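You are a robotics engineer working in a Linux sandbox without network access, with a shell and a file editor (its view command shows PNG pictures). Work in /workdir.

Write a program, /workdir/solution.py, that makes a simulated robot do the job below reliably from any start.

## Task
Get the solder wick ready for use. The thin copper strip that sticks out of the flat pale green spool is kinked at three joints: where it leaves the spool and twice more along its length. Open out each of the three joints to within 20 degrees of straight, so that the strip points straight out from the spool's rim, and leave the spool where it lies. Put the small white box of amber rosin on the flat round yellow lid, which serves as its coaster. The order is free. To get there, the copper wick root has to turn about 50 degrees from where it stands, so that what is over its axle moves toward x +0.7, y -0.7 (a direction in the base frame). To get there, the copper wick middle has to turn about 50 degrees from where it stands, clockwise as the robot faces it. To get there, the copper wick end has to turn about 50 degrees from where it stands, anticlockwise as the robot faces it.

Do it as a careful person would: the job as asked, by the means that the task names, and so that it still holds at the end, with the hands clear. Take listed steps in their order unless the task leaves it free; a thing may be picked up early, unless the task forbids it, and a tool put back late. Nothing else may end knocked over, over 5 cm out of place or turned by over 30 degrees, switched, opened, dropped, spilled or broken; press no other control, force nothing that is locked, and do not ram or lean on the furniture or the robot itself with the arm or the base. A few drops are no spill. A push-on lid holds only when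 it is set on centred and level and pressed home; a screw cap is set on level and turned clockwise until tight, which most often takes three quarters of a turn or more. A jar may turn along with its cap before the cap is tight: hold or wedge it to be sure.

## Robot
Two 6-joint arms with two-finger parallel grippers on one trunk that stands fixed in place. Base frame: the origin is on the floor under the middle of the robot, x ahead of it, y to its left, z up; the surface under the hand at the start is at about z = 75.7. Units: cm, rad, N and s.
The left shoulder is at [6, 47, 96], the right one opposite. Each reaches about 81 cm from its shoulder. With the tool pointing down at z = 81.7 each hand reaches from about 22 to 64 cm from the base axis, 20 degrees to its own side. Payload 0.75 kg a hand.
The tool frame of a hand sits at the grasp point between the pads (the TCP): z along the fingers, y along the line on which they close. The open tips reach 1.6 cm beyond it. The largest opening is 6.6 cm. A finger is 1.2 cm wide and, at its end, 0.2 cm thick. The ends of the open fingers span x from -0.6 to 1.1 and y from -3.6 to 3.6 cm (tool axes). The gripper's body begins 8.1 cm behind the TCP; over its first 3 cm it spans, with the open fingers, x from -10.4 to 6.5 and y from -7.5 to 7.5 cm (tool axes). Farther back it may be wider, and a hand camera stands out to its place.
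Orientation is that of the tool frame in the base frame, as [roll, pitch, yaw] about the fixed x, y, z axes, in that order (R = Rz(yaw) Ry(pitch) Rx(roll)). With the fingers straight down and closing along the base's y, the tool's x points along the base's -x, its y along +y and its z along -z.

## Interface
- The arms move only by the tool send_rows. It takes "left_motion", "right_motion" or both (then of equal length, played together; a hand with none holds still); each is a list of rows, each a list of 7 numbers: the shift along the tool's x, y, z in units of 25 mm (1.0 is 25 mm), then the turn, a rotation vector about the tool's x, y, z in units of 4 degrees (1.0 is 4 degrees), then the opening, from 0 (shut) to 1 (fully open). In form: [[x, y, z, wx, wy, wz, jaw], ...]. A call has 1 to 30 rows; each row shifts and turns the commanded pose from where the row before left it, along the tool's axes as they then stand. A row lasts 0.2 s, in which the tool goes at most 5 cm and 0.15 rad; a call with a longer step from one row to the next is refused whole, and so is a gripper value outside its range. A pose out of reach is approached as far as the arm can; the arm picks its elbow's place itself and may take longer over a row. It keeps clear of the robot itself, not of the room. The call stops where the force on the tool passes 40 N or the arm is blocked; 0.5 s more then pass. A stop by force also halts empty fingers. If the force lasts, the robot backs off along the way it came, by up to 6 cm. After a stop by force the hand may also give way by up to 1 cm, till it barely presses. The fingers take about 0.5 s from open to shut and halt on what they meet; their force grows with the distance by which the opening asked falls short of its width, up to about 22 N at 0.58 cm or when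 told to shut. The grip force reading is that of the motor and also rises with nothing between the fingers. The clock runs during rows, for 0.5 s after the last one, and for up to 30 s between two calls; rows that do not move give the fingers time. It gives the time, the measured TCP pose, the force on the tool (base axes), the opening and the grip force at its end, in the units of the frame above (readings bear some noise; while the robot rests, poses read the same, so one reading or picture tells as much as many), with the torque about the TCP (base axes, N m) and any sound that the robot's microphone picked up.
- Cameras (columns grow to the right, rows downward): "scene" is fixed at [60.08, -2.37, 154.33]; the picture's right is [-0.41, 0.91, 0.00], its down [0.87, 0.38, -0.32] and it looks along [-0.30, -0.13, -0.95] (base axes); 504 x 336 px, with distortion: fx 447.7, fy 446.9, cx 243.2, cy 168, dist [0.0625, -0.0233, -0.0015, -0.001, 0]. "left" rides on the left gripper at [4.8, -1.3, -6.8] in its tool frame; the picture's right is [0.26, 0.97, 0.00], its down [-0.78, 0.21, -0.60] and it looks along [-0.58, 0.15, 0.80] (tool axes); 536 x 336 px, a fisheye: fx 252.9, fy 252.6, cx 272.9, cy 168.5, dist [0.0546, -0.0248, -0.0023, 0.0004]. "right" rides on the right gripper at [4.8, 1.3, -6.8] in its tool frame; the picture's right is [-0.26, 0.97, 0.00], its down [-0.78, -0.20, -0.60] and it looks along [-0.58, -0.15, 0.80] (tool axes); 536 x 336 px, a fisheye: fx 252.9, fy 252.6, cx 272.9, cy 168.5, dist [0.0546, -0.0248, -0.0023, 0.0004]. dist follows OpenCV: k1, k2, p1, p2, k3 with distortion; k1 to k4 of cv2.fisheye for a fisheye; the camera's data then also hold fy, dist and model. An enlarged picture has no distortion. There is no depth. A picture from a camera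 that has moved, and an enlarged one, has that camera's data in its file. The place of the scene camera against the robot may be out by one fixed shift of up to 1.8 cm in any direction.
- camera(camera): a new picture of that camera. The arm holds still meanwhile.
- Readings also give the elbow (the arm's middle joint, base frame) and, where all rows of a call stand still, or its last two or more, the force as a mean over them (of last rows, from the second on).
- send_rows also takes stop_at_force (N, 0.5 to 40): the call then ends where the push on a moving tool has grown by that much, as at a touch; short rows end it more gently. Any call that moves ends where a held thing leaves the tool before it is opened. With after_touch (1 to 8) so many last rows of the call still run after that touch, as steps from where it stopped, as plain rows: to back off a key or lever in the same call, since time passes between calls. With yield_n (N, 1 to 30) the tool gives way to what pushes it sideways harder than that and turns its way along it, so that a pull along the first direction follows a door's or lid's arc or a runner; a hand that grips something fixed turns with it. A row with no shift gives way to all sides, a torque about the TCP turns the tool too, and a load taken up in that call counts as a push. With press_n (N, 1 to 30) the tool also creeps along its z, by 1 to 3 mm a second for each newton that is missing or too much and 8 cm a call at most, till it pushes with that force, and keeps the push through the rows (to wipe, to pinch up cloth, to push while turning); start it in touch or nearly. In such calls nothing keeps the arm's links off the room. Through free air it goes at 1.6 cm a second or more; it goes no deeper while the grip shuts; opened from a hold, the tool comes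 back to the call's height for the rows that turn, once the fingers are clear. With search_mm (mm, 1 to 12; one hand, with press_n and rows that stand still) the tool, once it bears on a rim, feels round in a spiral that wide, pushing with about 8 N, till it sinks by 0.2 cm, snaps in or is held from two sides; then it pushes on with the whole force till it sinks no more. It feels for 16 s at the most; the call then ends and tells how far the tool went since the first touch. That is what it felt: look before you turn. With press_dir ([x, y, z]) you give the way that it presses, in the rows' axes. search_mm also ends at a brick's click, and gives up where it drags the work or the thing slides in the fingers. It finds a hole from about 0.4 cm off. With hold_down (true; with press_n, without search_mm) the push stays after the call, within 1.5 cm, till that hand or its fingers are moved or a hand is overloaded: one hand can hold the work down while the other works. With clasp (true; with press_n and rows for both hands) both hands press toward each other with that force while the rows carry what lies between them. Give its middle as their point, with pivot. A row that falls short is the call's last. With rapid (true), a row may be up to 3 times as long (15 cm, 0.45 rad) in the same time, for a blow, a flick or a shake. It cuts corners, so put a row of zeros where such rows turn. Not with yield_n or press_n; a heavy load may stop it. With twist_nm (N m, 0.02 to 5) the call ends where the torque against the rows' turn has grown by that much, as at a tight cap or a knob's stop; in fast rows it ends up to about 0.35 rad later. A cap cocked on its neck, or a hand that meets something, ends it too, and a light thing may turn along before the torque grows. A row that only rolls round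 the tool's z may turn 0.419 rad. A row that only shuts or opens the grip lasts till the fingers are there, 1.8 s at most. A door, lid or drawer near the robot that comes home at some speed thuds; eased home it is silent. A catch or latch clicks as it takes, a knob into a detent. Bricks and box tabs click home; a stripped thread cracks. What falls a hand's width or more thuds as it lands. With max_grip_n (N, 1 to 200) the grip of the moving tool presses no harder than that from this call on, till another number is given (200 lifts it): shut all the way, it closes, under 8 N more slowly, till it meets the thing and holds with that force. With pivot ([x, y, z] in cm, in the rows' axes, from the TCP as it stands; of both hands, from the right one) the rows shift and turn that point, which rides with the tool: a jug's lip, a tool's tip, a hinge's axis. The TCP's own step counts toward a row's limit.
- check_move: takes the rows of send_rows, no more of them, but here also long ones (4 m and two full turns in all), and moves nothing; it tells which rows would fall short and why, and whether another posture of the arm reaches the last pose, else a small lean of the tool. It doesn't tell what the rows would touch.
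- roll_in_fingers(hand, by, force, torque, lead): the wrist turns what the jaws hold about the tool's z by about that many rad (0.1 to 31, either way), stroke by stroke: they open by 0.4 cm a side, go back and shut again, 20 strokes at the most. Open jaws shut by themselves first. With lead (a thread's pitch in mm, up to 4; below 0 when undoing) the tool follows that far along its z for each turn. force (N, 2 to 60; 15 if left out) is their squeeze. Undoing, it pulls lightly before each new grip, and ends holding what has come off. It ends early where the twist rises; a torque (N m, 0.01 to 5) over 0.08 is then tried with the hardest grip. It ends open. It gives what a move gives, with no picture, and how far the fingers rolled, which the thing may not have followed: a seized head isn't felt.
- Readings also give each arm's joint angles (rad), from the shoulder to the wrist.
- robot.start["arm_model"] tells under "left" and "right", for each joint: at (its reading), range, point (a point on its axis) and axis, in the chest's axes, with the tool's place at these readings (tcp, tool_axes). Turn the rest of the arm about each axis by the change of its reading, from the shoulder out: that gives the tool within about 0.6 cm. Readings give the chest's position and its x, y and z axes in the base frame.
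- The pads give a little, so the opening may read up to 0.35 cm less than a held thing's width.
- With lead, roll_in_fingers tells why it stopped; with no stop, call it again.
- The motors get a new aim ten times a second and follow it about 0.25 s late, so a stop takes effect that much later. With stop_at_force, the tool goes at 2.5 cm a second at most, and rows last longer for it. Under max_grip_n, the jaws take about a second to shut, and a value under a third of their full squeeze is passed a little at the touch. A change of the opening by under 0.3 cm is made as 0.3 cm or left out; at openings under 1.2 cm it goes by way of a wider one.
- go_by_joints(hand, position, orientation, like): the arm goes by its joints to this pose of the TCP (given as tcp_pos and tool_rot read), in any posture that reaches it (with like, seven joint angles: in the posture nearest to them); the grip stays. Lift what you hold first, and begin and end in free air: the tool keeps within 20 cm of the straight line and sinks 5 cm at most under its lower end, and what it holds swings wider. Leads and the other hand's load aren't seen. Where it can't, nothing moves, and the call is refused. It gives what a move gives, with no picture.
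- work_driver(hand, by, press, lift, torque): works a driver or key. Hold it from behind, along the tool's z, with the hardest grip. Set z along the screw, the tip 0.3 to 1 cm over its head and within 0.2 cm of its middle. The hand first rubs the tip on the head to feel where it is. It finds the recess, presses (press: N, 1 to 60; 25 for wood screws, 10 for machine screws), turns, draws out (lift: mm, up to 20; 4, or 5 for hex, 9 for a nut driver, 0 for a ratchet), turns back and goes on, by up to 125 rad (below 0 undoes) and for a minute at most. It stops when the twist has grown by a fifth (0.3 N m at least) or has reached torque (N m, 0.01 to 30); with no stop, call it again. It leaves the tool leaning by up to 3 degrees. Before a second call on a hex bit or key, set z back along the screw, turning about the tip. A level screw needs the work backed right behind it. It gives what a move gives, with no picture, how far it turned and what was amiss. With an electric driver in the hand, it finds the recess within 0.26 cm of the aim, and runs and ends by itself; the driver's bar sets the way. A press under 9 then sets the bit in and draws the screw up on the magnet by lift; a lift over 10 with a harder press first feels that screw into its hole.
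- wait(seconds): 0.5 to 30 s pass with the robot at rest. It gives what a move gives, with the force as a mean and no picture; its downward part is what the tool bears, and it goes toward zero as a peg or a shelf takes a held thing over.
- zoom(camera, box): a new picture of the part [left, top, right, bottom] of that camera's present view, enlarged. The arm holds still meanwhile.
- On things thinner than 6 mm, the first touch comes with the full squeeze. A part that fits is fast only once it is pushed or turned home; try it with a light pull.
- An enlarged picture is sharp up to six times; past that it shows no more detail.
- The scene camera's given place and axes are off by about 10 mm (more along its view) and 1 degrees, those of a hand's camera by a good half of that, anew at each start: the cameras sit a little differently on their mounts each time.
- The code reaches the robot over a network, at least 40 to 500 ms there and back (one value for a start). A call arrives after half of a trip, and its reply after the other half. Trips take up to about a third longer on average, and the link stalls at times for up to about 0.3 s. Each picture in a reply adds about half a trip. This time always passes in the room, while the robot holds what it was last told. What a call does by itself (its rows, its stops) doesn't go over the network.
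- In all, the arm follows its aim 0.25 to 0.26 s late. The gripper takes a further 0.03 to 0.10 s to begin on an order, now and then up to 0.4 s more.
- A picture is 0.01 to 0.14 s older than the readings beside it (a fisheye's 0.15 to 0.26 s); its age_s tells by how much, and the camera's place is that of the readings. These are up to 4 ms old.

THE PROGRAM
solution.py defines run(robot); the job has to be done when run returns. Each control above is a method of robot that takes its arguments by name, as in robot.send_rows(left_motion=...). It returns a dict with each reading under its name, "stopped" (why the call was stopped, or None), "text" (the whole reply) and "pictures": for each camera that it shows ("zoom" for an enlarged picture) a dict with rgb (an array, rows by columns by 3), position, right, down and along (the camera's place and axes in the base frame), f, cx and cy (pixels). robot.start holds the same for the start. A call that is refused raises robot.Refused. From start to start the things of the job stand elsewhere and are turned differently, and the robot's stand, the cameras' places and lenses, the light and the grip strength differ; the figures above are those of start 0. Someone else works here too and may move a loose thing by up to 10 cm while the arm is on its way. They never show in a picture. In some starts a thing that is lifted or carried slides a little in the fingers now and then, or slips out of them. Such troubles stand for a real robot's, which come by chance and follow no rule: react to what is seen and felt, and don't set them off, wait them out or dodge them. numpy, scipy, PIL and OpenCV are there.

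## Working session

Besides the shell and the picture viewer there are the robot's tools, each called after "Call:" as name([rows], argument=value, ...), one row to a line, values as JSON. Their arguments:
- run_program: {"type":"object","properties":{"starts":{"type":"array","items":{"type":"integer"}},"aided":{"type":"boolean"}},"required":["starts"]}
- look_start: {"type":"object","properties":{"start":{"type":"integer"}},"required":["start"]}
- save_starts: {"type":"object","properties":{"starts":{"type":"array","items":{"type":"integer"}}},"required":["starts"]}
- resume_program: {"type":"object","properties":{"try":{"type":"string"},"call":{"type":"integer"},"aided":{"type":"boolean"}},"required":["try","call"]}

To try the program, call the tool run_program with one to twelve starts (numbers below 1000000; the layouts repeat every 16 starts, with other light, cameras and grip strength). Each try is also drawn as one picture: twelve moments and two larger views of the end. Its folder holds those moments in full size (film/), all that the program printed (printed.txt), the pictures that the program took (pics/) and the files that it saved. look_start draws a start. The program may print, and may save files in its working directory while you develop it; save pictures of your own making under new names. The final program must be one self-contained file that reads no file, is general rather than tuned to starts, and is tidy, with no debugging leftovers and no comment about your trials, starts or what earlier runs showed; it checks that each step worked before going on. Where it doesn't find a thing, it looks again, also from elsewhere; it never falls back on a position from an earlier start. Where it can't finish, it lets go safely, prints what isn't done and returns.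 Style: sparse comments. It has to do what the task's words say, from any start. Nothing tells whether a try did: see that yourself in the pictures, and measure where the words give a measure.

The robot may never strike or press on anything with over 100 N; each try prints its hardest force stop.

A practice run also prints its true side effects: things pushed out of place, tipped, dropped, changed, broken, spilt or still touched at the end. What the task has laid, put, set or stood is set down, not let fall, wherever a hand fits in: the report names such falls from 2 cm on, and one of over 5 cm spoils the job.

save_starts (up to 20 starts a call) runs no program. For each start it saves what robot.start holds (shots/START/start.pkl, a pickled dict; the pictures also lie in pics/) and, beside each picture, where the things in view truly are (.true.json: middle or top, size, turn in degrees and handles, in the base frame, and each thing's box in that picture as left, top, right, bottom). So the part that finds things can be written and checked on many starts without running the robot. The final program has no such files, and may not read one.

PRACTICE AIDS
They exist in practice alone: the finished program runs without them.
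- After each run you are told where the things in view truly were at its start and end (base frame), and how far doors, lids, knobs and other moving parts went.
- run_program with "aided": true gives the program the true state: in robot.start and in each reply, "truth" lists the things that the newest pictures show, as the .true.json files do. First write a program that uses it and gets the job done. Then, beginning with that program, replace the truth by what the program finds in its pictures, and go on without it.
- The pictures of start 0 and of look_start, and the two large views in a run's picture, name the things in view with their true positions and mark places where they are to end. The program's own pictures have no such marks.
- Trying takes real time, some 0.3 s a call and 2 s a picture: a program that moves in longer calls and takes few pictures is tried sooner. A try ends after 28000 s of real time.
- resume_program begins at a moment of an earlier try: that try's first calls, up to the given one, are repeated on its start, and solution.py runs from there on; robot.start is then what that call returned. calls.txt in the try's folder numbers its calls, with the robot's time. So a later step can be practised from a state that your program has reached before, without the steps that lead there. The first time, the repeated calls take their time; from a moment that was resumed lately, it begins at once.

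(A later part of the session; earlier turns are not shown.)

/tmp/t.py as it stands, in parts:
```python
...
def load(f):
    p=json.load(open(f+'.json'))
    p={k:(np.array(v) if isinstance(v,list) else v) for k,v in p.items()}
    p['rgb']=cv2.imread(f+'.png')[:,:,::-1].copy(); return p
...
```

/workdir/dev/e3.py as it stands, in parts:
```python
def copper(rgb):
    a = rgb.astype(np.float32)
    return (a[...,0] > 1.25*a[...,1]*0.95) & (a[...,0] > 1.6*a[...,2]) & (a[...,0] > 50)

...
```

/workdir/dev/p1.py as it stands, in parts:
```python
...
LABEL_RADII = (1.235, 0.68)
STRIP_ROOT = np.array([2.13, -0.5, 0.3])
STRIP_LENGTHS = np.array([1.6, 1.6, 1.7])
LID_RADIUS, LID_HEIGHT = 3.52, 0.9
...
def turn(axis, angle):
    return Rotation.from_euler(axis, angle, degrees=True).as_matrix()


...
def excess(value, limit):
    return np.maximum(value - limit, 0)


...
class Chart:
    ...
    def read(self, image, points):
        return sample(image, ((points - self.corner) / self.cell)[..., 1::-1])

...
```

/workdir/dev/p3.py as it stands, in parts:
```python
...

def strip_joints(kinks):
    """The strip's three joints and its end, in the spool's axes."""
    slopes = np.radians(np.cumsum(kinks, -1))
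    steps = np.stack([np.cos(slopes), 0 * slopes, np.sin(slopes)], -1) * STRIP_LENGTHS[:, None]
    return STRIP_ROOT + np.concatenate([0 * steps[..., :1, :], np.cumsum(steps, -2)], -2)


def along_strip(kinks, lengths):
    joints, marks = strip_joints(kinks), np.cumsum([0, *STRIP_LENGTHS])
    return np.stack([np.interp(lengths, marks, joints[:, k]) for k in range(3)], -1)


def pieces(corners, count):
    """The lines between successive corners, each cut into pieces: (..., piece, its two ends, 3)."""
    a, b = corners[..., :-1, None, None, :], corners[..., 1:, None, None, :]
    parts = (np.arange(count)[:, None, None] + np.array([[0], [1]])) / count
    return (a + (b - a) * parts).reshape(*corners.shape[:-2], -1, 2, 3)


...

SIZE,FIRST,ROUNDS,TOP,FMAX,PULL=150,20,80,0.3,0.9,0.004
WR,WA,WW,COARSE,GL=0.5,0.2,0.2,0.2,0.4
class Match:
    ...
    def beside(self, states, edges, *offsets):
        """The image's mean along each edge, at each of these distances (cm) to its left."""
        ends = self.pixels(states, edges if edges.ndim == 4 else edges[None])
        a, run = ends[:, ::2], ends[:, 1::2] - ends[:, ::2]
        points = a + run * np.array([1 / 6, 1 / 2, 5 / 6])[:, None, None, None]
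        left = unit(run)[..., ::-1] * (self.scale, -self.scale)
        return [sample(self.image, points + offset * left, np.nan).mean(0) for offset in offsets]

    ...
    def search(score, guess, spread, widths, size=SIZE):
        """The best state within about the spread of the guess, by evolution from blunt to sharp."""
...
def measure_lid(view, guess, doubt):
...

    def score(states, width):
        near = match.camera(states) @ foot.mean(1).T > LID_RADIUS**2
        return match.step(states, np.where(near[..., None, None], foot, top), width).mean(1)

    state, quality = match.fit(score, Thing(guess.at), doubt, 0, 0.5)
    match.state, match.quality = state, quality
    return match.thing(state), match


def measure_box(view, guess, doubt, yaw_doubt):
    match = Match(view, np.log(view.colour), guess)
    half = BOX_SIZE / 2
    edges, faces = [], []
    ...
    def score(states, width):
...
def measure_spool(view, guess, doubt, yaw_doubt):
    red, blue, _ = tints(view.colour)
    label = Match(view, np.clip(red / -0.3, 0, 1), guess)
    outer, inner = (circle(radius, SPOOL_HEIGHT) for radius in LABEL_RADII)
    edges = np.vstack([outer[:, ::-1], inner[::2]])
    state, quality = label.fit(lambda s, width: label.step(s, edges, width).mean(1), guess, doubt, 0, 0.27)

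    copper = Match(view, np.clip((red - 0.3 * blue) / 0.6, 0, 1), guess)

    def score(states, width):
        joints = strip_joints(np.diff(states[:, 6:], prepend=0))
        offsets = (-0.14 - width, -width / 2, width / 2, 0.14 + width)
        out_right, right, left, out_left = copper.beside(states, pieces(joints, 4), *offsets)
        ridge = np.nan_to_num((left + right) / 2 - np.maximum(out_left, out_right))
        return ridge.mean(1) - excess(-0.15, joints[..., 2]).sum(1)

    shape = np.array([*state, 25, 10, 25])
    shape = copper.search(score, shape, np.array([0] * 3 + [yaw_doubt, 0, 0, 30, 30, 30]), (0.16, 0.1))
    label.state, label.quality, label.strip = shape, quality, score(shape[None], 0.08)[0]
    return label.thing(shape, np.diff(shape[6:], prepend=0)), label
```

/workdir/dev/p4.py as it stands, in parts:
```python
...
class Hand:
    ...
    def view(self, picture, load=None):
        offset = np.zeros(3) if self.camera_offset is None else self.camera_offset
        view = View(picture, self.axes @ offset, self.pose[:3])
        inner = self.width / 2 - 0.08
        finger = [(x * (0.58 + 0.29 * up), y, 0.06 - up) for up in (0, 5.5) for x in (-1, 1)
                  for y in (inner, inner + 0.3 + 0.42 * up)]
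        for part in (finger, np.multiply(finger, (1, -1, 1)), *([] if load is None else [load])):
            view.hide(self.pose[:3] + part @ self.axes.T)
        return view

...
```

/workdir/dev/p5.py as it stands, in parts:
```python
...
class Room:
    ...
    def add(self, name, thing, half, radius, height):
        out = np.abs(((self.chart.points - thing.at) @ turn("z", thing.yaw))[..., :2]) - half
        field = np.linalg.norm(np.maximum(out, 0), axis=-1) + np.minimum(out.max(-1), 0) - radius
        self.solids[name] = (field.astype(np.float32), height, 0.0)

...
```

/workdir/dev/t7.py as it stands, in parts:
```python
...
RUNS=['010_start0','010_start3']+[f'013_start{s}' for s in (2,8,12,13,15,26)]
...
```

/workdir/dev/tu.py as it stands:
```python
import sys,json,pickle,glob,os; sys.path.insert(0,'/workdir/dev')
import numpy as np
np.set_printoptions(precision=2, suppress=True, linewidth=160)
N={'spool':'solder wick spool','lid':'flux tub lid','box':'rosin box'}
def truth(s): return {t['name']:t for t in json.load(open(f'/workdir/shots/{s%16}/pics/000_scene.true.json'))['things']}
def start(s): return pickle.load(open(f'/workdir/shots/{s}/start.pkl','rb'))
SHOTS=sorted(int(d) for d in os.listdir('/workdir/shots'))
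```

```bash
cd /workdir/dev; sed -i 's/SIZE,FIRST,ROUNDS,TOP,FMAX,PULL=150,20,80/SIZE,FIRST,ROUNDS,TOP,FMAX,PULL=150,20,100/' p3.py; python3 t7.py lid half,over,low
```

```text
3 26 half [ 0.65 -0.28 -0.31] tilt [ 0.7 -0.8] q 0.35 0.4s
3 27 over [ 0.06 -0.15  0.28] tilt [-0.9  1.3] q 0.32
3 28 low [ 0.06 -0.17  0.2 ] tilt [-0.4  3. ] q 0.28
2 23 half [ 0.01 -0.45  0.44] tilt [-1.1 -1.5] q 0.36
2 24 over [ 0.02 -0.37  0.38] tilt [ 0.8 -0.9] q 0.30
2 25 low [-0.01 -0.36  0.36] tilt [ 0.9 -1. ] q 0.28
8 23 half [ 1.52  0.66 -0.88] tilt [ 2. -3.] q 0.32
8 24 over [0.48 0.04 0.26] tilt [-1.6 -1.5] q 0.31
8 25 low [0.47 0.05 0.23] tilt [-1.9 -1.6] q 0.31
12 23 half [ 0.16 -2.4  -0.81] tilt [3.2 6.6] q 0.51
12 24 over [ 0.12 -1.98 -0.76] tilt [4.  6.2] q 0.35
12 25 low [ 0.17 -1.97 -0.81] tilt [3.7 6.3] q 0.36
12 37 half [ 0.28 -2.16 -0.82] tilt [3.5 6.1] q 0.40
12 38 over [ 0.31 -2.12 -0.77] tilt [3.4 5.8] q 0.40
12 39 low [ 0.27 -2.1  -0.74] tilt [3.5 6.3] q 0.39
12 51 half [ 0.32 -2.03 -0.61] tilt [3.5 6. ] q 0.44
12 52 over [ 0.28 -2.   -0.58] tilt [3.6 6.1] q 0.43
12 53 low [ 0.33 -2.06 -0.56] tilt [3.5 5.8] q 0.44
13 24 half [0.22 0.25 0.43] tilt [-3.4 -1.8] q 0.50
13 25 over [ 0.    0.45 -0.13] tilt [-3.7 -1. ] q 0.37
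13 26 low [ 0.04  0.4  -0.02] tilt [-3.6 -1. ] q 0.44
15 23 half [ 0.32 -0.4   0.34] tilt [ 1.8 -2.2] q 0.35
15 24 over [ 0.21 -0.71  0.62] tilt [ 0.2 -1.4] q 0.32
15 25 low [ 0.22 -0.65  0.6 ] tilt [-1.4 -0.8] q 0.33
26 24 half [-1.02  2.06  0.49] tilt [-3.7 -4.2] q 0.30
26 25 over [-0. -0.  0.] tilt [0. 0.] q 0.00
26 26 low [-0. -0.  0.] tilt [0. 0.] q 0.00
26 40 half [ 0.21 -0.9   0.23] tilt [-0.   1.1] q 0.05
26 41 over [ 0.07 -0.64  0.98] tilt [-2.9 -0.3] q 0.25
26 42 low [ 0.03 -0.49  0.93] tilt [-2.6  0.6] q 0.22
```

View /tmp/a.png

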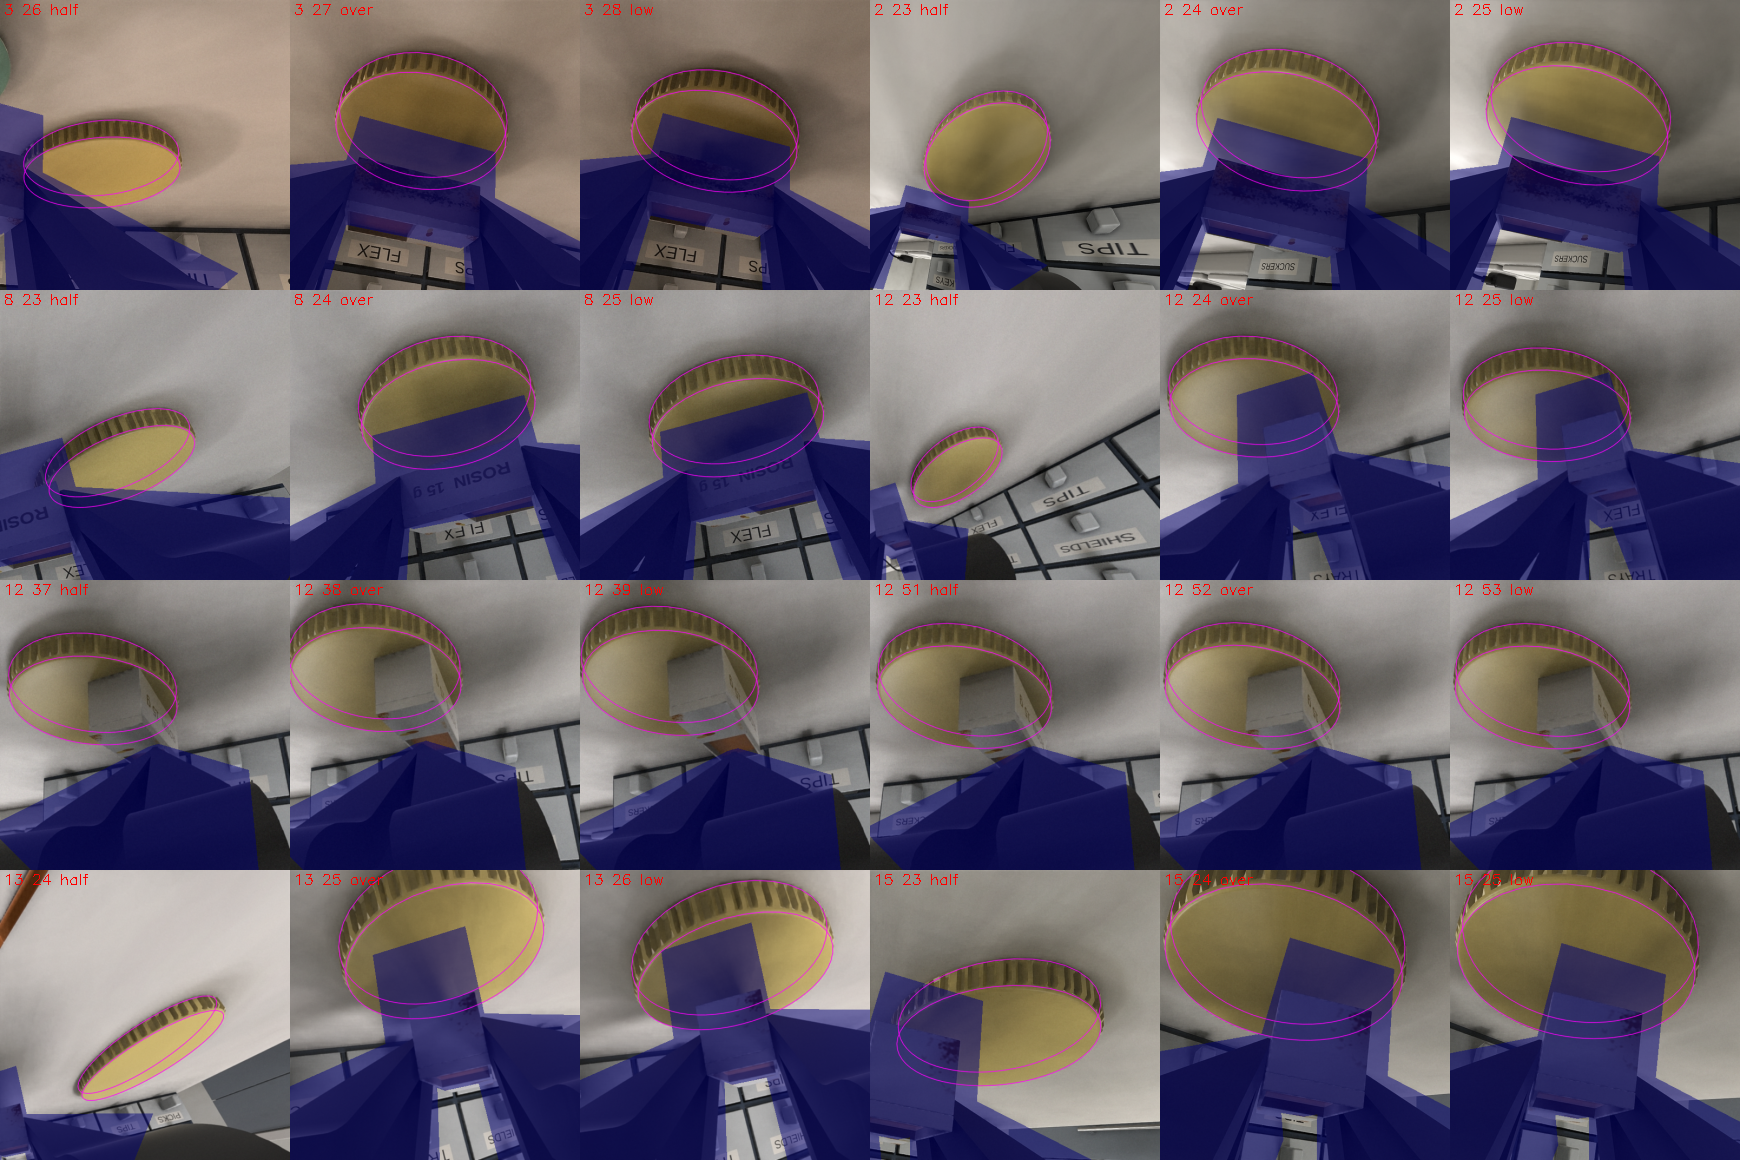

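```bash
cd /workdir/dev; python3 t7.py lid scenezoom 0,2,3,4,5,6,7 | cut -c1-70 | awk '{print $1,$2,$4,$5,$6,$7,$(NF-1),$NF}' | paste - - - ; python3 t7.py spool scenezoom 0,2,3,4,5,6,7 | sed 's/tilt \[0. 0.\]//; s/scene//' ; cp /tmp/a.png /tmp/b.png; python3 t7.py box scenezoom 0,2,3,4,5,6,7 | sed 's/tilt \[0. 0.\]//; s/scene//' | paste - -
```

```text
0 3 [ 1.27 -0.34 0. 0.45 0.4s	0 17 [ 1.27 -0.34 0. q 0.45	2 3 [-1.77 -1.15 0. ] q 0.55
2 16 [-1.77 -1.15 0. ] q 0.55	2 30 [-1.77 -1.15 0. ] q 0.48	8 3 [-0.72 0.05 0. ] q 0.61
8 16 [-0.72 0.05 0. ] q 0.61	8 30 [-0.76 0.09 0. ] q 0.60	12 3 [ 1.19 -1.97 0. q 0.53
12 16 [ 1.19 -1.97 0. q 0.53	12 30 [ 1.16 -1.96 0. q 0.34	12 44 [ 1.15 -1.97 0. q 0.34
13 3 [-1.16 0.97 0. ] q 0.40	13 17 [-1.15 0.97 0. ] q 0.40	13 31 [-1.15 0.96 0. ] q 0.41
15 3 [-1.94 0.54 0. ] q 0.40	15 16 [-1.94 0.55 0. ] q 0.40	15 30 [-1.96 0.54 0. ] q 0.40
26 3 [0.9 0.08 0. ] q 0.53	26 17 [0.9 0.08 0. ] q 0.53	26 31 [0.9 0.08 0. ] q 0.53
26 47 [0.95 0.04 0. ] q 0.45		
0 1  [ 1.61 -0.54  0.  ]  q 0.60 yaw 0.6 0.71 [-4.  8. 15.] 0.6s
0 15  [ 1.59 -0.49  0.  ]  q 0.60 yaw 1.0 0.82 [-9. 18. 24.]
2 1  [-1.57 -1.08  0.  ]  q 0.63 yaw -1.8 0.76 [ 12.   3. -48.]
2 14  [-1.57 -1.06  0.  ]  q 0.63 yaw -2.6 0.86 [ 26. -27. -23.]
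2 28  [-1.57 -1.07  0.  ]  q 0.63 yaw -2.5 0.86 [ 25. -27. -22.]
8 1  [-0.57  0.25  0.  ]  q 0.67 yaw -2.1 0.85 [ 12.  -4. -37.]
8 14  [-0.61  0.25  0.  ]  q 0.66 yaw -2.5 0.84 [ 30. -42.   9.]
8 28  [-0.61  0.25  0.  ]  q 0.67 yaw -2.7 0.84 [ 33. -45.   8.]
12 1  [ 1.23 -1.86  0.  ]  q 0.56 yaw -1.8 0.80 [  6.   0. -24.]
12 14  [ 1.25 -1.82  0.  ]  q 0.56 yaw -3.2 0.84 [ 23. -26.   1.]
12 28  [ 1.2  -1.88  0.  ]  q 0.56 yaw -3.3 0.85 [ 21. -23.   1.]
12 42  [ 1.2  -1.88  0.  ]  q 0.56 yaw -3.4 0.85 [ 21. -23.   1.]
13 1  [-0.95  0.77  0.  ]  q 0.51 yaw 1.0 0.71 [-3. 12.  8.]
13 15  [-0.92  0.77  0.  ]  q 0.50 yaw 0.9 0.78 [-16.  33.  27.]
13 29  [-0.92  0.77  0.  ]  q 0.50 yaw 0.9 0.78 [-16.  33.  27.]
15 1  [-1.68  0.61  0.  ]  q 0.61 yaw 1.4 0.73 [ 4. -1. 10.]
15 14  [-1.71  0.57  0.  ]  q 0.61 yaw 0.9 0.85 [-8. 18. 17.]
15 28  [-1.71  0.57  0.  ]  q 0.61 yaw 1.0 0.85 [-7. 17. 18.]
26 1  [1.01 0.22 0.  ]  q 0.63 yaw -0.2 0.67 [-4. 17.  3.]
26 15  [0.98 0.21 0.  ]  q 0.64 yaw -0.1 0.70 [ 42. -83. 108.]
26 29  [0.98 0.21 0.  ]  q 0.63 yaw -0.7 0.60 [-10.  31.  15.]
26 45  [0.98 0.21 0.  ]  q 0.63 yaw -0.7 0.60 [-10.  31.  14.]
0 2  [ 1.56 -0.15  0.  ]  q 1.53 yaw 1.7 0.8s	0 16  [ 1.56 -0.15  0.  ]  q 1.53 yaw 1.7
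2 2  [-1.72 -1.    0.  ]  q 1.56 yaw -0.2	2 15  [-1.72 -1.    0.  ]  q 1.57 yaw -0.3
2 29  [-1.77 -1.13  0.  ]  q 1.57 yaw -0.4	8 2  [-0.83  0.1   0.  ]  q 1.43 yaw -0.3
8 15  [-0.83  0.1   0.  ]  q 1.43 yaw -0.2	8 29  [-0.7   0.01  0.  ]  q 1.59 yaw -0.6
12 2  [ 1.16 -1.81  0.  ]  q 1.62 yaw -0.1	12 15  [ 1.16 -1.81  0.  ]  q 1.61 yaw -0.1
12 29  [ 1.1  -2.02  0.  ]  q 1.55 yaw -0.4	12 43  [ 1.13 -1.96  0.  ]  q 1.54 yaw -0.6
13 2  [-0.7   1.06  0.  ]  q 1.57 yaw 1.0	13 16  [-0.69  1.06  0.  ]  q 1.58 yaw 1.0
13 30  [-1.07  0.94  0.  ]  q 1.59 yaw 1.1	15 2  [-1.92  0.84  0.  ]  q 1.52 yaw 0.6
15 15  [-1.92  0.85  0.  ]  q 1.53 yaw 0.6	15 29  [-1.96  0.55  0.  ]  q 1.59 yaw 0.8
26 2  [0.99 0.42 0.  ]  q 1.55 yaw -0.9	26 16  [0.99 0.42 0.  ]  q 1.55 yaw -0.9
26 30  [1.13 0.19 0.  ]  q 1.28 yaw -1.0	26 46  [1.01 0.03 0.  ]  q 1.50 yaw -0.7
```

View /tmp/b.png

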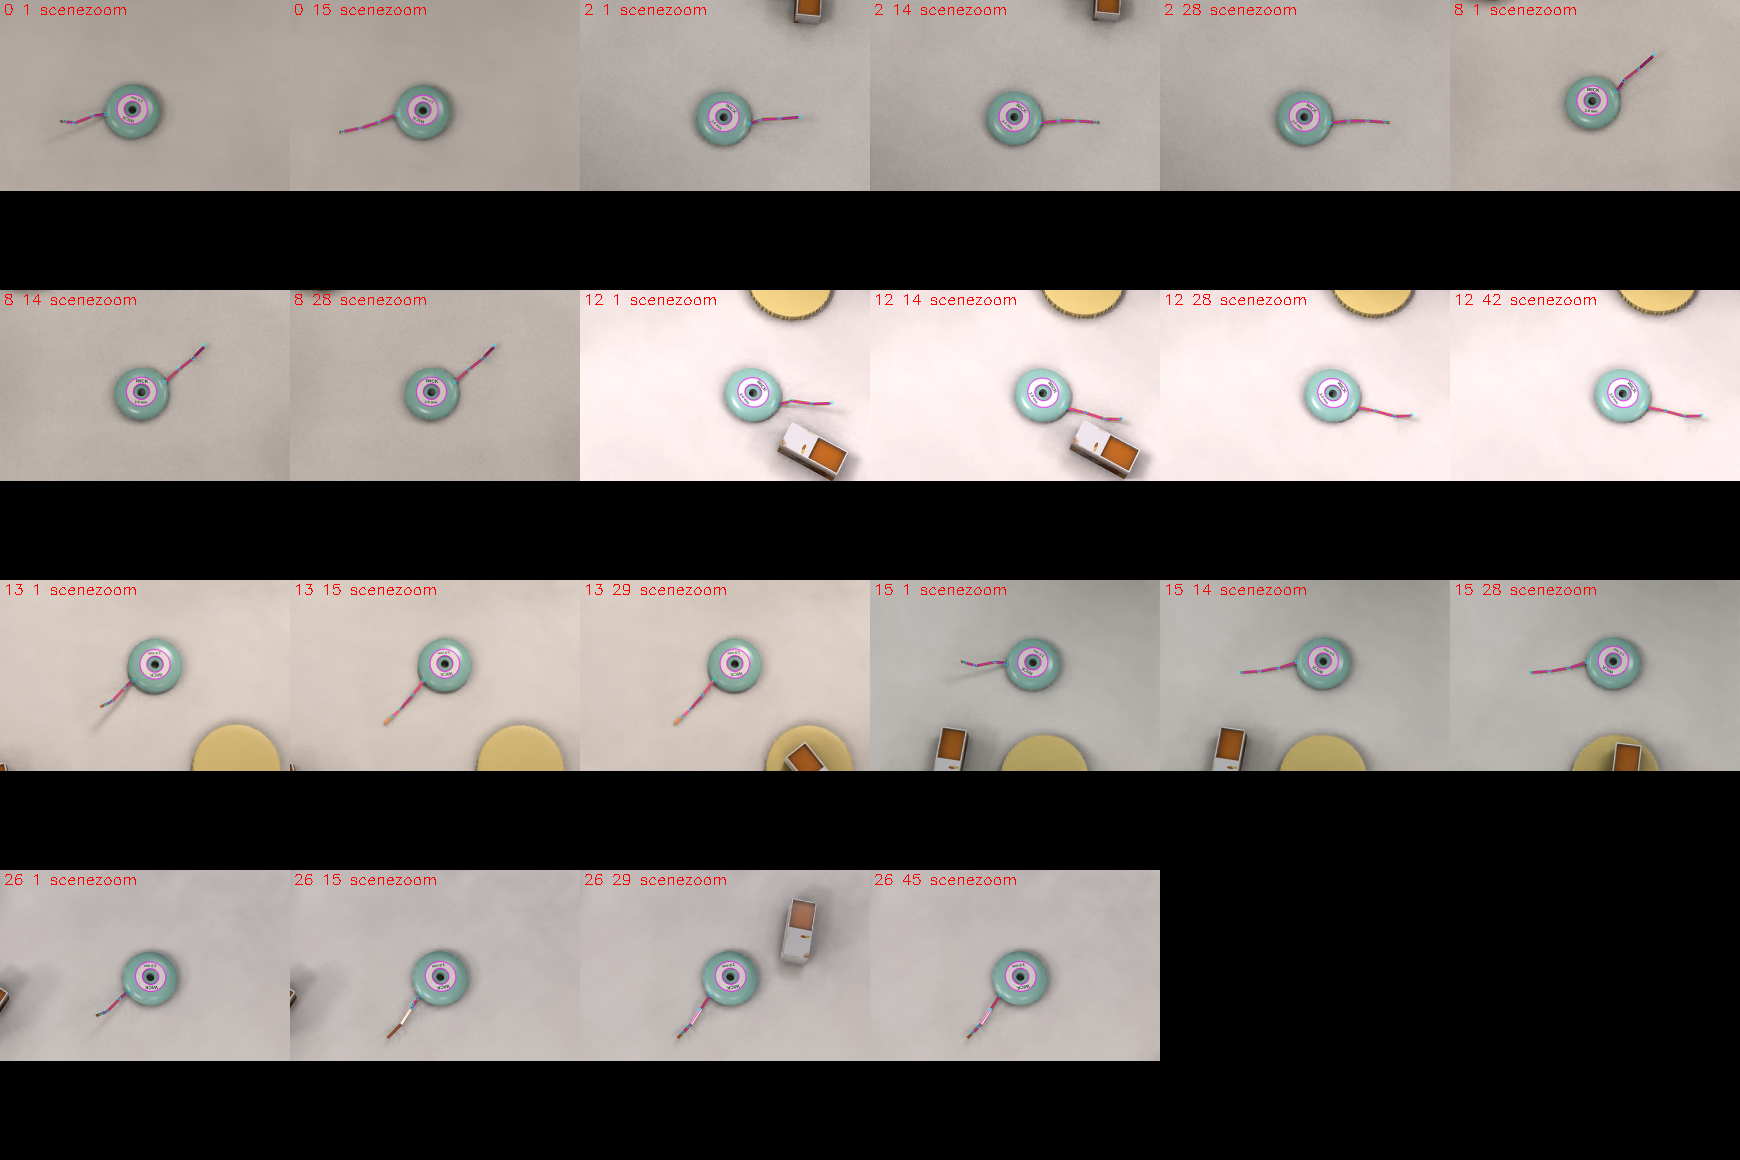

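```bash
cd /workdir/dev; cat > t8.py <<'EOF'
from t7 import *
L=pickle.load(open('/workdir/runs/013_start2/log.pkl','rb'))
for i in (7,12):
    d=L[i]; print(d['kind'])
    for n,t in d['truth'].items():
        if 'wick' in n: print({k:v for k,v in t.items() if k not in ('box','pixel')})
EOF
python3 t8.py
```

```text
hover
{'name': 'solder wick spool', 'centre': [47.0, 4.0, 75.4], 'size': [4.6, 4.4, 0.8], 'yaw': -90.0, 'tilt': 0, 'foot_top_z': [75.0, 75.8]}
{'name': 'copper wick root', 'centre': [48.5, 1.8, 75.9], 'moves': 'turns', 'axis': [-0.67, -0.74, 0.0], 'pivot': [48.1, 2.1, 75.3], 'now': 49.9, 'shut_open': [-60.0, 60.0]}
{'name': 'copper wick middle', 'centre': [49.4, 0.8, 76.5], 'moves': 'turns', 'axis': [-0.72, -0.69, -0.08], 'pivot': [48.9, 1.4, 76.5], 'now': -50.0, 'shut_open': [-60.0, 60.0]}
{'name': 'copper wick end', 'centre': [50.3, -0.2, 77.2], 'moves': 'turns', 'axis': [-0.78, -0.62, -0.08], 'pivot': [50.0, 0.3, 76.5], 'now': 50.0, 'shut_open': [-60.0, 60.0]}
after
{'name': 'solder wick spool', 'centre': [46.4, 4.4, 75.4], 'size': [4.6, 4.4, 0.8], 'yaw': -88.0, 'tilt': 0, 'foot_top_z': [75.0, 75.8]}
{'name': 'copper wick root', 'centre': [48.2, 2.0, 75.3], 'moves': 'turns', 'axis': [-0.65, -0.76, 0.0], 'pivot': [47.5, 2.5, 75.3], 'now': -3.3, 'shut_open': [-60.0, 60.0]}
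{'name': 'copper wick middle', 'centre': [49.3, 0.9, 75.1], 'moves': 'turns', 'axis': [-0.72, -0.69, 0.01], 'pivot': [48.8, 1.5, 75.2], 'now': -2.9, 'shut_open': [-60.0, 60.0]}
{'name': 'copper wick end', 'centre': [50.4, -0.4, 75.1], 'moves': 'turns', 'axis': [-0.79, -0.61, 0.02], 'pivot': [49.9, 0.4, 75.0], 'now': 6.4, 'shut_open': [-60.0, 60.0]}
```

```bash
cd /workdir/dev; cat > t8.py <<'EOF'
from t7 import *
from scipy.optimize import least_squares
S=[]
for r in RUNS:
    seen=set()
    for d in pickle.load(open(f'/workdir/runs/{r}/log.pkl','rb')):
        T=d['truth']
        if d['name']=='spool' and d['kind'] in('hover','after','near') and all('copper wick '+n in T for n in ('root','middle','end')):
            J=[T['copper wick '+n] for n in ('root','middle','end')]; key=str([j['centre'] for j in J])
            if key in seen: continue
            seen.add(key); S.append((T[N['spool']],J))
print(len(S))
def chain(p,k):
    P=[np.array(p[:3])]; R=np.eye(3); A=[]
    for i in range(3):
        R=R@turn('z',p[6+i]); A.append(R@[0,-1,0]); R=R@turn('y',-k[i]); P.append(P[-1]+R@[p[3+i],0,0])
    return np.array(P),np.array(A)
def res(p):
    o=[]
    for sp,J in S:
        P,A=chain(p,[j['now'] for j in J]); R=turn('z',sp['yaw']+45); c=np.array([*sp['centre'][:2],75])
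        P=c+P@R.T
        o+=[(P[:3]-[j['pivot'] for j in J]).ravel(),((P[1:]+P[:-1])/2-[j['centre'] for j in J]).ravel(),5*(A@R.T-[j['axis'] for j in J]).ravel()]
    return np.concatenate(o)
f=least_squares(res,[2.13,-.5,.3,1.6,1.6,1.7,0,0,0],loss='soft_l1',f_scale=.05); print(f.x, np.std(f.fun))
EOF
python3 t8.py
```

```text
25
[ 2.13 -0.56  0.29  1.6   1.58  1.8   2.99 -6.06 -5.72] 0.06523708100773028
```

```bash
cd /workdir/dev; python3 - <<'EOF'
s=open('p1.py').read()
s=s.replace("STRIP_ROOT = np.array([2.13, -0.5, 0.3])\nSTRIP_LENGTHS = np.array([1.6, 1.6, 1.7])","STRIP_ROOT = np.array([2.13, -0.56, 0.29])\nSTRIP_LENGTHS, STRIP_SWERVES = np.array([1.6, 1.6, 1.8]), (3.0, -6.0, -6.0)")
open('p1.py','w').write(s)
s=open('p3.py').read()
a=s.index("def strip_joints("); b=s.index("def along_strip(")
s=s[:a]+'''def strip_joints(kinks):
    """The strip's three joints and its end, in the spool's axes."""
    kinks = np.asarray(kinks, float)
    joints, axes = [STRIP_ROOT + 0 * kinks], np.eye(3)
    for length, swerve, kink in zip(STRIP_LENGTHS, STRIP_SWERVES, kinks.T):
        axes = axes @ turn("ZY", np.stack(np.broadcast_arrays(swerve, -kink), -1))
        joints.append(joints[-1] + length * axes[..., 0])
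    return np.stack(joints, -2)


'''+s[b:]
a=s.index("    def score(states, width):\n        joints = strip_joints"); b=s.index("    label.state, label.quality, label.strip")
s=s[:a]+'''    def score(states, width):
        joints = strip_joints(np.diff(states[:, 6:], prepend=0))
        beyond = joints[:, 3:] + (joints[:, 3:] - joints[:, 2:3]) * [[0.05], [0.3]]
        edges = np.concatenate([pieces(joints, 4), beyond[:, None]], 1)
        offsets = (-0.14 - width, -width / 2, width / 2, 0.14 + width)
        out_right, right, left, out_left = copper.beside(states, edges, *offsets)
        ridge = np.nan_to_num((left + right) / 2 - np.maximum(out_left, out_right))
        return ridge[:, :-1].mean(1) - 0.15 * ridge[:, -1].clip(0) - excess(-0.15, joints[..., 2]).sum(1)

    shape = np.array([*state, 25, 10, 25])
    shape = copper.search(score, shape, np.array([0] * 3 + [yaw_doubt, 0, 0, 30, 30, 30]), (0.16, 0.1))
'''+s[b:]
open('p3.py','w').write(s)
s=open('p4.py').read()
s=s.replace('''finger = [(x * (0.58 + 0.29 * up), y, 0.06 - up) for up in (0, 5.5) for x in (-1, 1)
                  for y in (inner, inner + 0.3 + 0.42 * up)]''','''finger = [(x * (0.55 + 0.27 * up), y, 0.05 - up) for up in (0, 5.5) for x in (-1, 1)
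                  for y in (inner, inner + 0.26 + 0.36 * up)]''')
open('p4.py','w').write(s)
EOF
python3 t7.py spool gate,hover,after | sed 's/tilt//' | awk '{print}' | cut -c1-110
```

```text
0 7 gate [0.24 0.2  0.43]  [2.5 2.1] q 0.91 yaw -3.5 0.94 [-0. -5.  8.] 0.6s
0 8 hover [0.25 0.27 0.32]  [2.5 2.1] q 0.90 yaw -4.2 0.94 [ 2. -5.  6.]
0 10 after [0.36 0.26 0.34]  [2.6 2. ] q 0.90 yaw -4.1 0.66 [0. 4. 2.]
0 11 hover [0.38 0.34 0.34]  [2.7 2. ] q 0.90 yaw -2.9 0.97 [-5.  3.  3.]
0 13 after [0.43 0.33 0.33]  [2.7 2.1] q 0.90 yaw -2.9 0.96 [-4.  3.  0.]
3 6 gate [0.02 0.25 0.45]  [-0.5 -0.5] q 0.85 yaw 0.1 0.93 [ 4. -2.  0.]
3 7 hover [0.05 0.3  0.35]  [-0.4 -0.3] q 0.86 yaw 0.7 0.92 [ 2. -3.  3.]
3 9 after [0.03 0.25 0.34]  [-0.5 -0.4] q 0.85 yaw 1.9 0.82 [-4.  3. -3.]
3 10 hover [0.06 0.19 0.35]  [-0.5 -0.2] q 0.84 yaw 1.1 0.94 [ 1. -2.  5.]
3 12 after [0.03 0.17 0.31]  [-0.4 -0.4] q 0.80 yaw 0.7 0.82 [-2.  2.  1.]
2 6 gate [ 0.03 -0.44  0.46]  [ 0.2 -1.7] q 0.87 yaw 0.9 0.95 [-3. -5. 10.]
2 7 hover [-0.07 -0.42  0.32]  [ 0.1 -2.1] q 0.87 yaw 0.7 0.94 [-0. -4.  7.]
2 9 after [-0.   -0.46  0.32]  [-0.1 -2.1] q 0.86 yaw 0.6 0.97 [-3.  1.  3.]
2 10 hover [ 0.06 -0.49  0.33]  [-0.1 -1.7] q 0.84 yaw 0.4 0.96 [ 0. -0.  4.]
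2 12 after [-0.04 -0.4   0.34]  [-0.1 -2.1] q 0.86 yaw 0.5 0.96 [-5.  4. -1.]
8 6 gate [ 0.48 -0.5  -0.01]  [-2.6 -1.1] q 0.89 yaw -0.7 0.94 [ 2. -4.  5.]
8 7 hover [ 0.42 -0.4  -0.09]  [-2.8 -1. ] q 0.87 yaw -0.3 0.93 [ 1. -3.  6.]
8 9 after [ 0.4  -0.4  -0.07]  [-2.8 -1.1] q 0.86 yaw 0.4 0.96 [-2.  1.  2.]
8 10 hover [ 0.43 -0.36 -0.05]  [-2.8 -1. ] q 0.84 yaw -0.9 0.97 [ 6. -4.  3.]
8 12 after [ 0.36 -0.42 -0.05]  [-2.9 -1.2] q 0.85 yaw -1.0 0.71 [ 4. -4. 29.]
12 6 gate [-0.33 -0.67 -0.03]  [4.3 4.4] q 0.85 yaw -5.0 0.96 [ 2. -4.  4.]
12 7 hover [-0.12 -0.61 -0.11]  [3.9 4.5] q 0.86 yaw -5.3 0.95 [ 1. -7.  8.]
12 9 after [-0.02 -0.59 -0.06]  [4.2 4.4] q 0.83 yaw -5.0 0.94 [-5.  4.  2.]
12 10 hover [-0.04 -0.45 -0.04]  [4.3 4.4] q 0.82 yaw -4.8 0.95 [-4.  2.  4.]
12 12 after [ 0.05 -0.47 -0.03]  [4.3 4.3] q 0.78 yaw -5.5 0.93 [-3.  3.  3.]
13 7 gate [ 0.41 -0.14  0.42]  [-2.6 -1.2] q 0.84 yaw 1.4 0.96 [ 3. -5.  4.]
13 8 hover [ 0.38 -0.08  0.35]  [-2.7 -1.3] q 0.88 yaw 1.8 0.96 [ 2. -5.  6.]
13 10 after [ 0.3  -0.1   0.35]  [-2.8 -1.3] q 0.82 yaw 1.4 0.50 [-1.  4. 16.]
13 11 hover [ 0.44 -0.12  0.3 ]  [-2.6 -1. ] q 0.83 yaw 2.4 0.97 [-4.  3.  1.]
13 13 after [ 0.32 -0.15  0.31]  [-2.7 -1.2] q 0.79 yaw 2.7 0.79 [-5.  5. -1.]
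15 6 gate [-0.15 -0.38  0.28]  [ 0.4 -0.5] q 0.89 yaw 0.4 0.96 [ 4. -3.  4.]
15 7 hover [-0.24 -0.49  0.2 ]  [ 0.4 -0.9] q 0.89 yaw -0.3 0.45 [ -1.  -2. -24.]
15 9 after [-0.28 -0.42  0.2 ]  [ 0.4 -0.8] q 0.89 yaw -0.4 0.98 [-4.  5.  1.]
15 10 hover [-0.26 -0.44  0.27]  [ 0.2 -0.9] q 0.86 yaw -0.2 0.96 [-5.  7.  1.]
15 12 after [-0.26 -0.44  0.22]  [ 0.2 -1.2] q 0.89 yaw 0.7 0.96 [-0.  3. -2.]
26 7 gate [0.36 0.27 0.01]  [-2.1 -3.5] q 0.86 yaw 4.3 0.62 [  4. -15.  47.]
26 8 hover [ 0.27  0.33 -0.06]  [-2.6 -3.9] q 0.86 yaw -2.8 0.40 [ 23.  37. -96.]
26 10 after [ 0.23  0.28 -0.22]  [-2.  -2.8] q 0.76 yaw -5.4 0.12 [ 34. -11. -36.]
26 11 hover [ 0.28  0.19 -0.08]  [-2.6 -3.7] q 0.85 yaw 4.0 0.94 [ 3. -4.  4.]
26 13 after [ 0.06  0.15 -0.02]  [-3.  -3.9] q 0.83 yaw -10.1 0.44 [ 43.  34. -28.]
```

View /tmp/a.png

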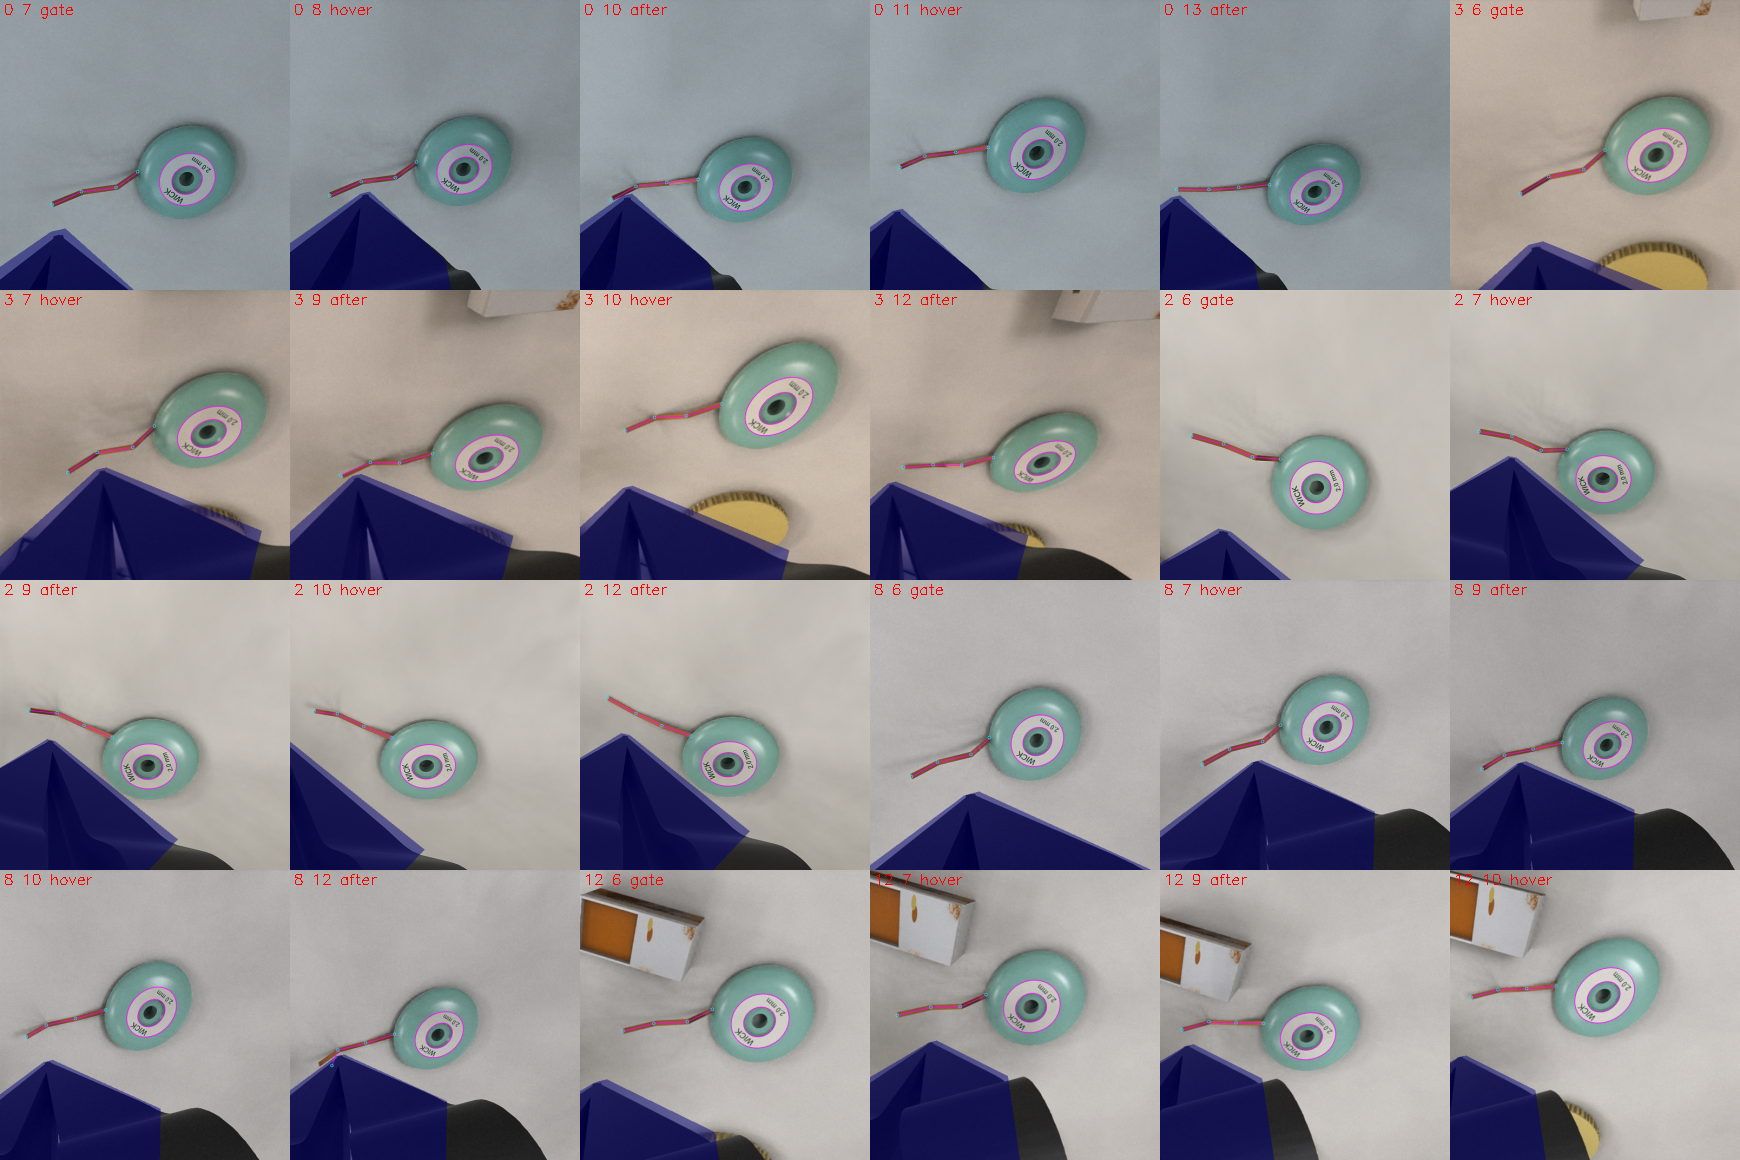

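```bash
cd /workdir/dev; python3 t7.py spool gate,hover,after 6,7 >/dev/null
```

```text
(no output)
```

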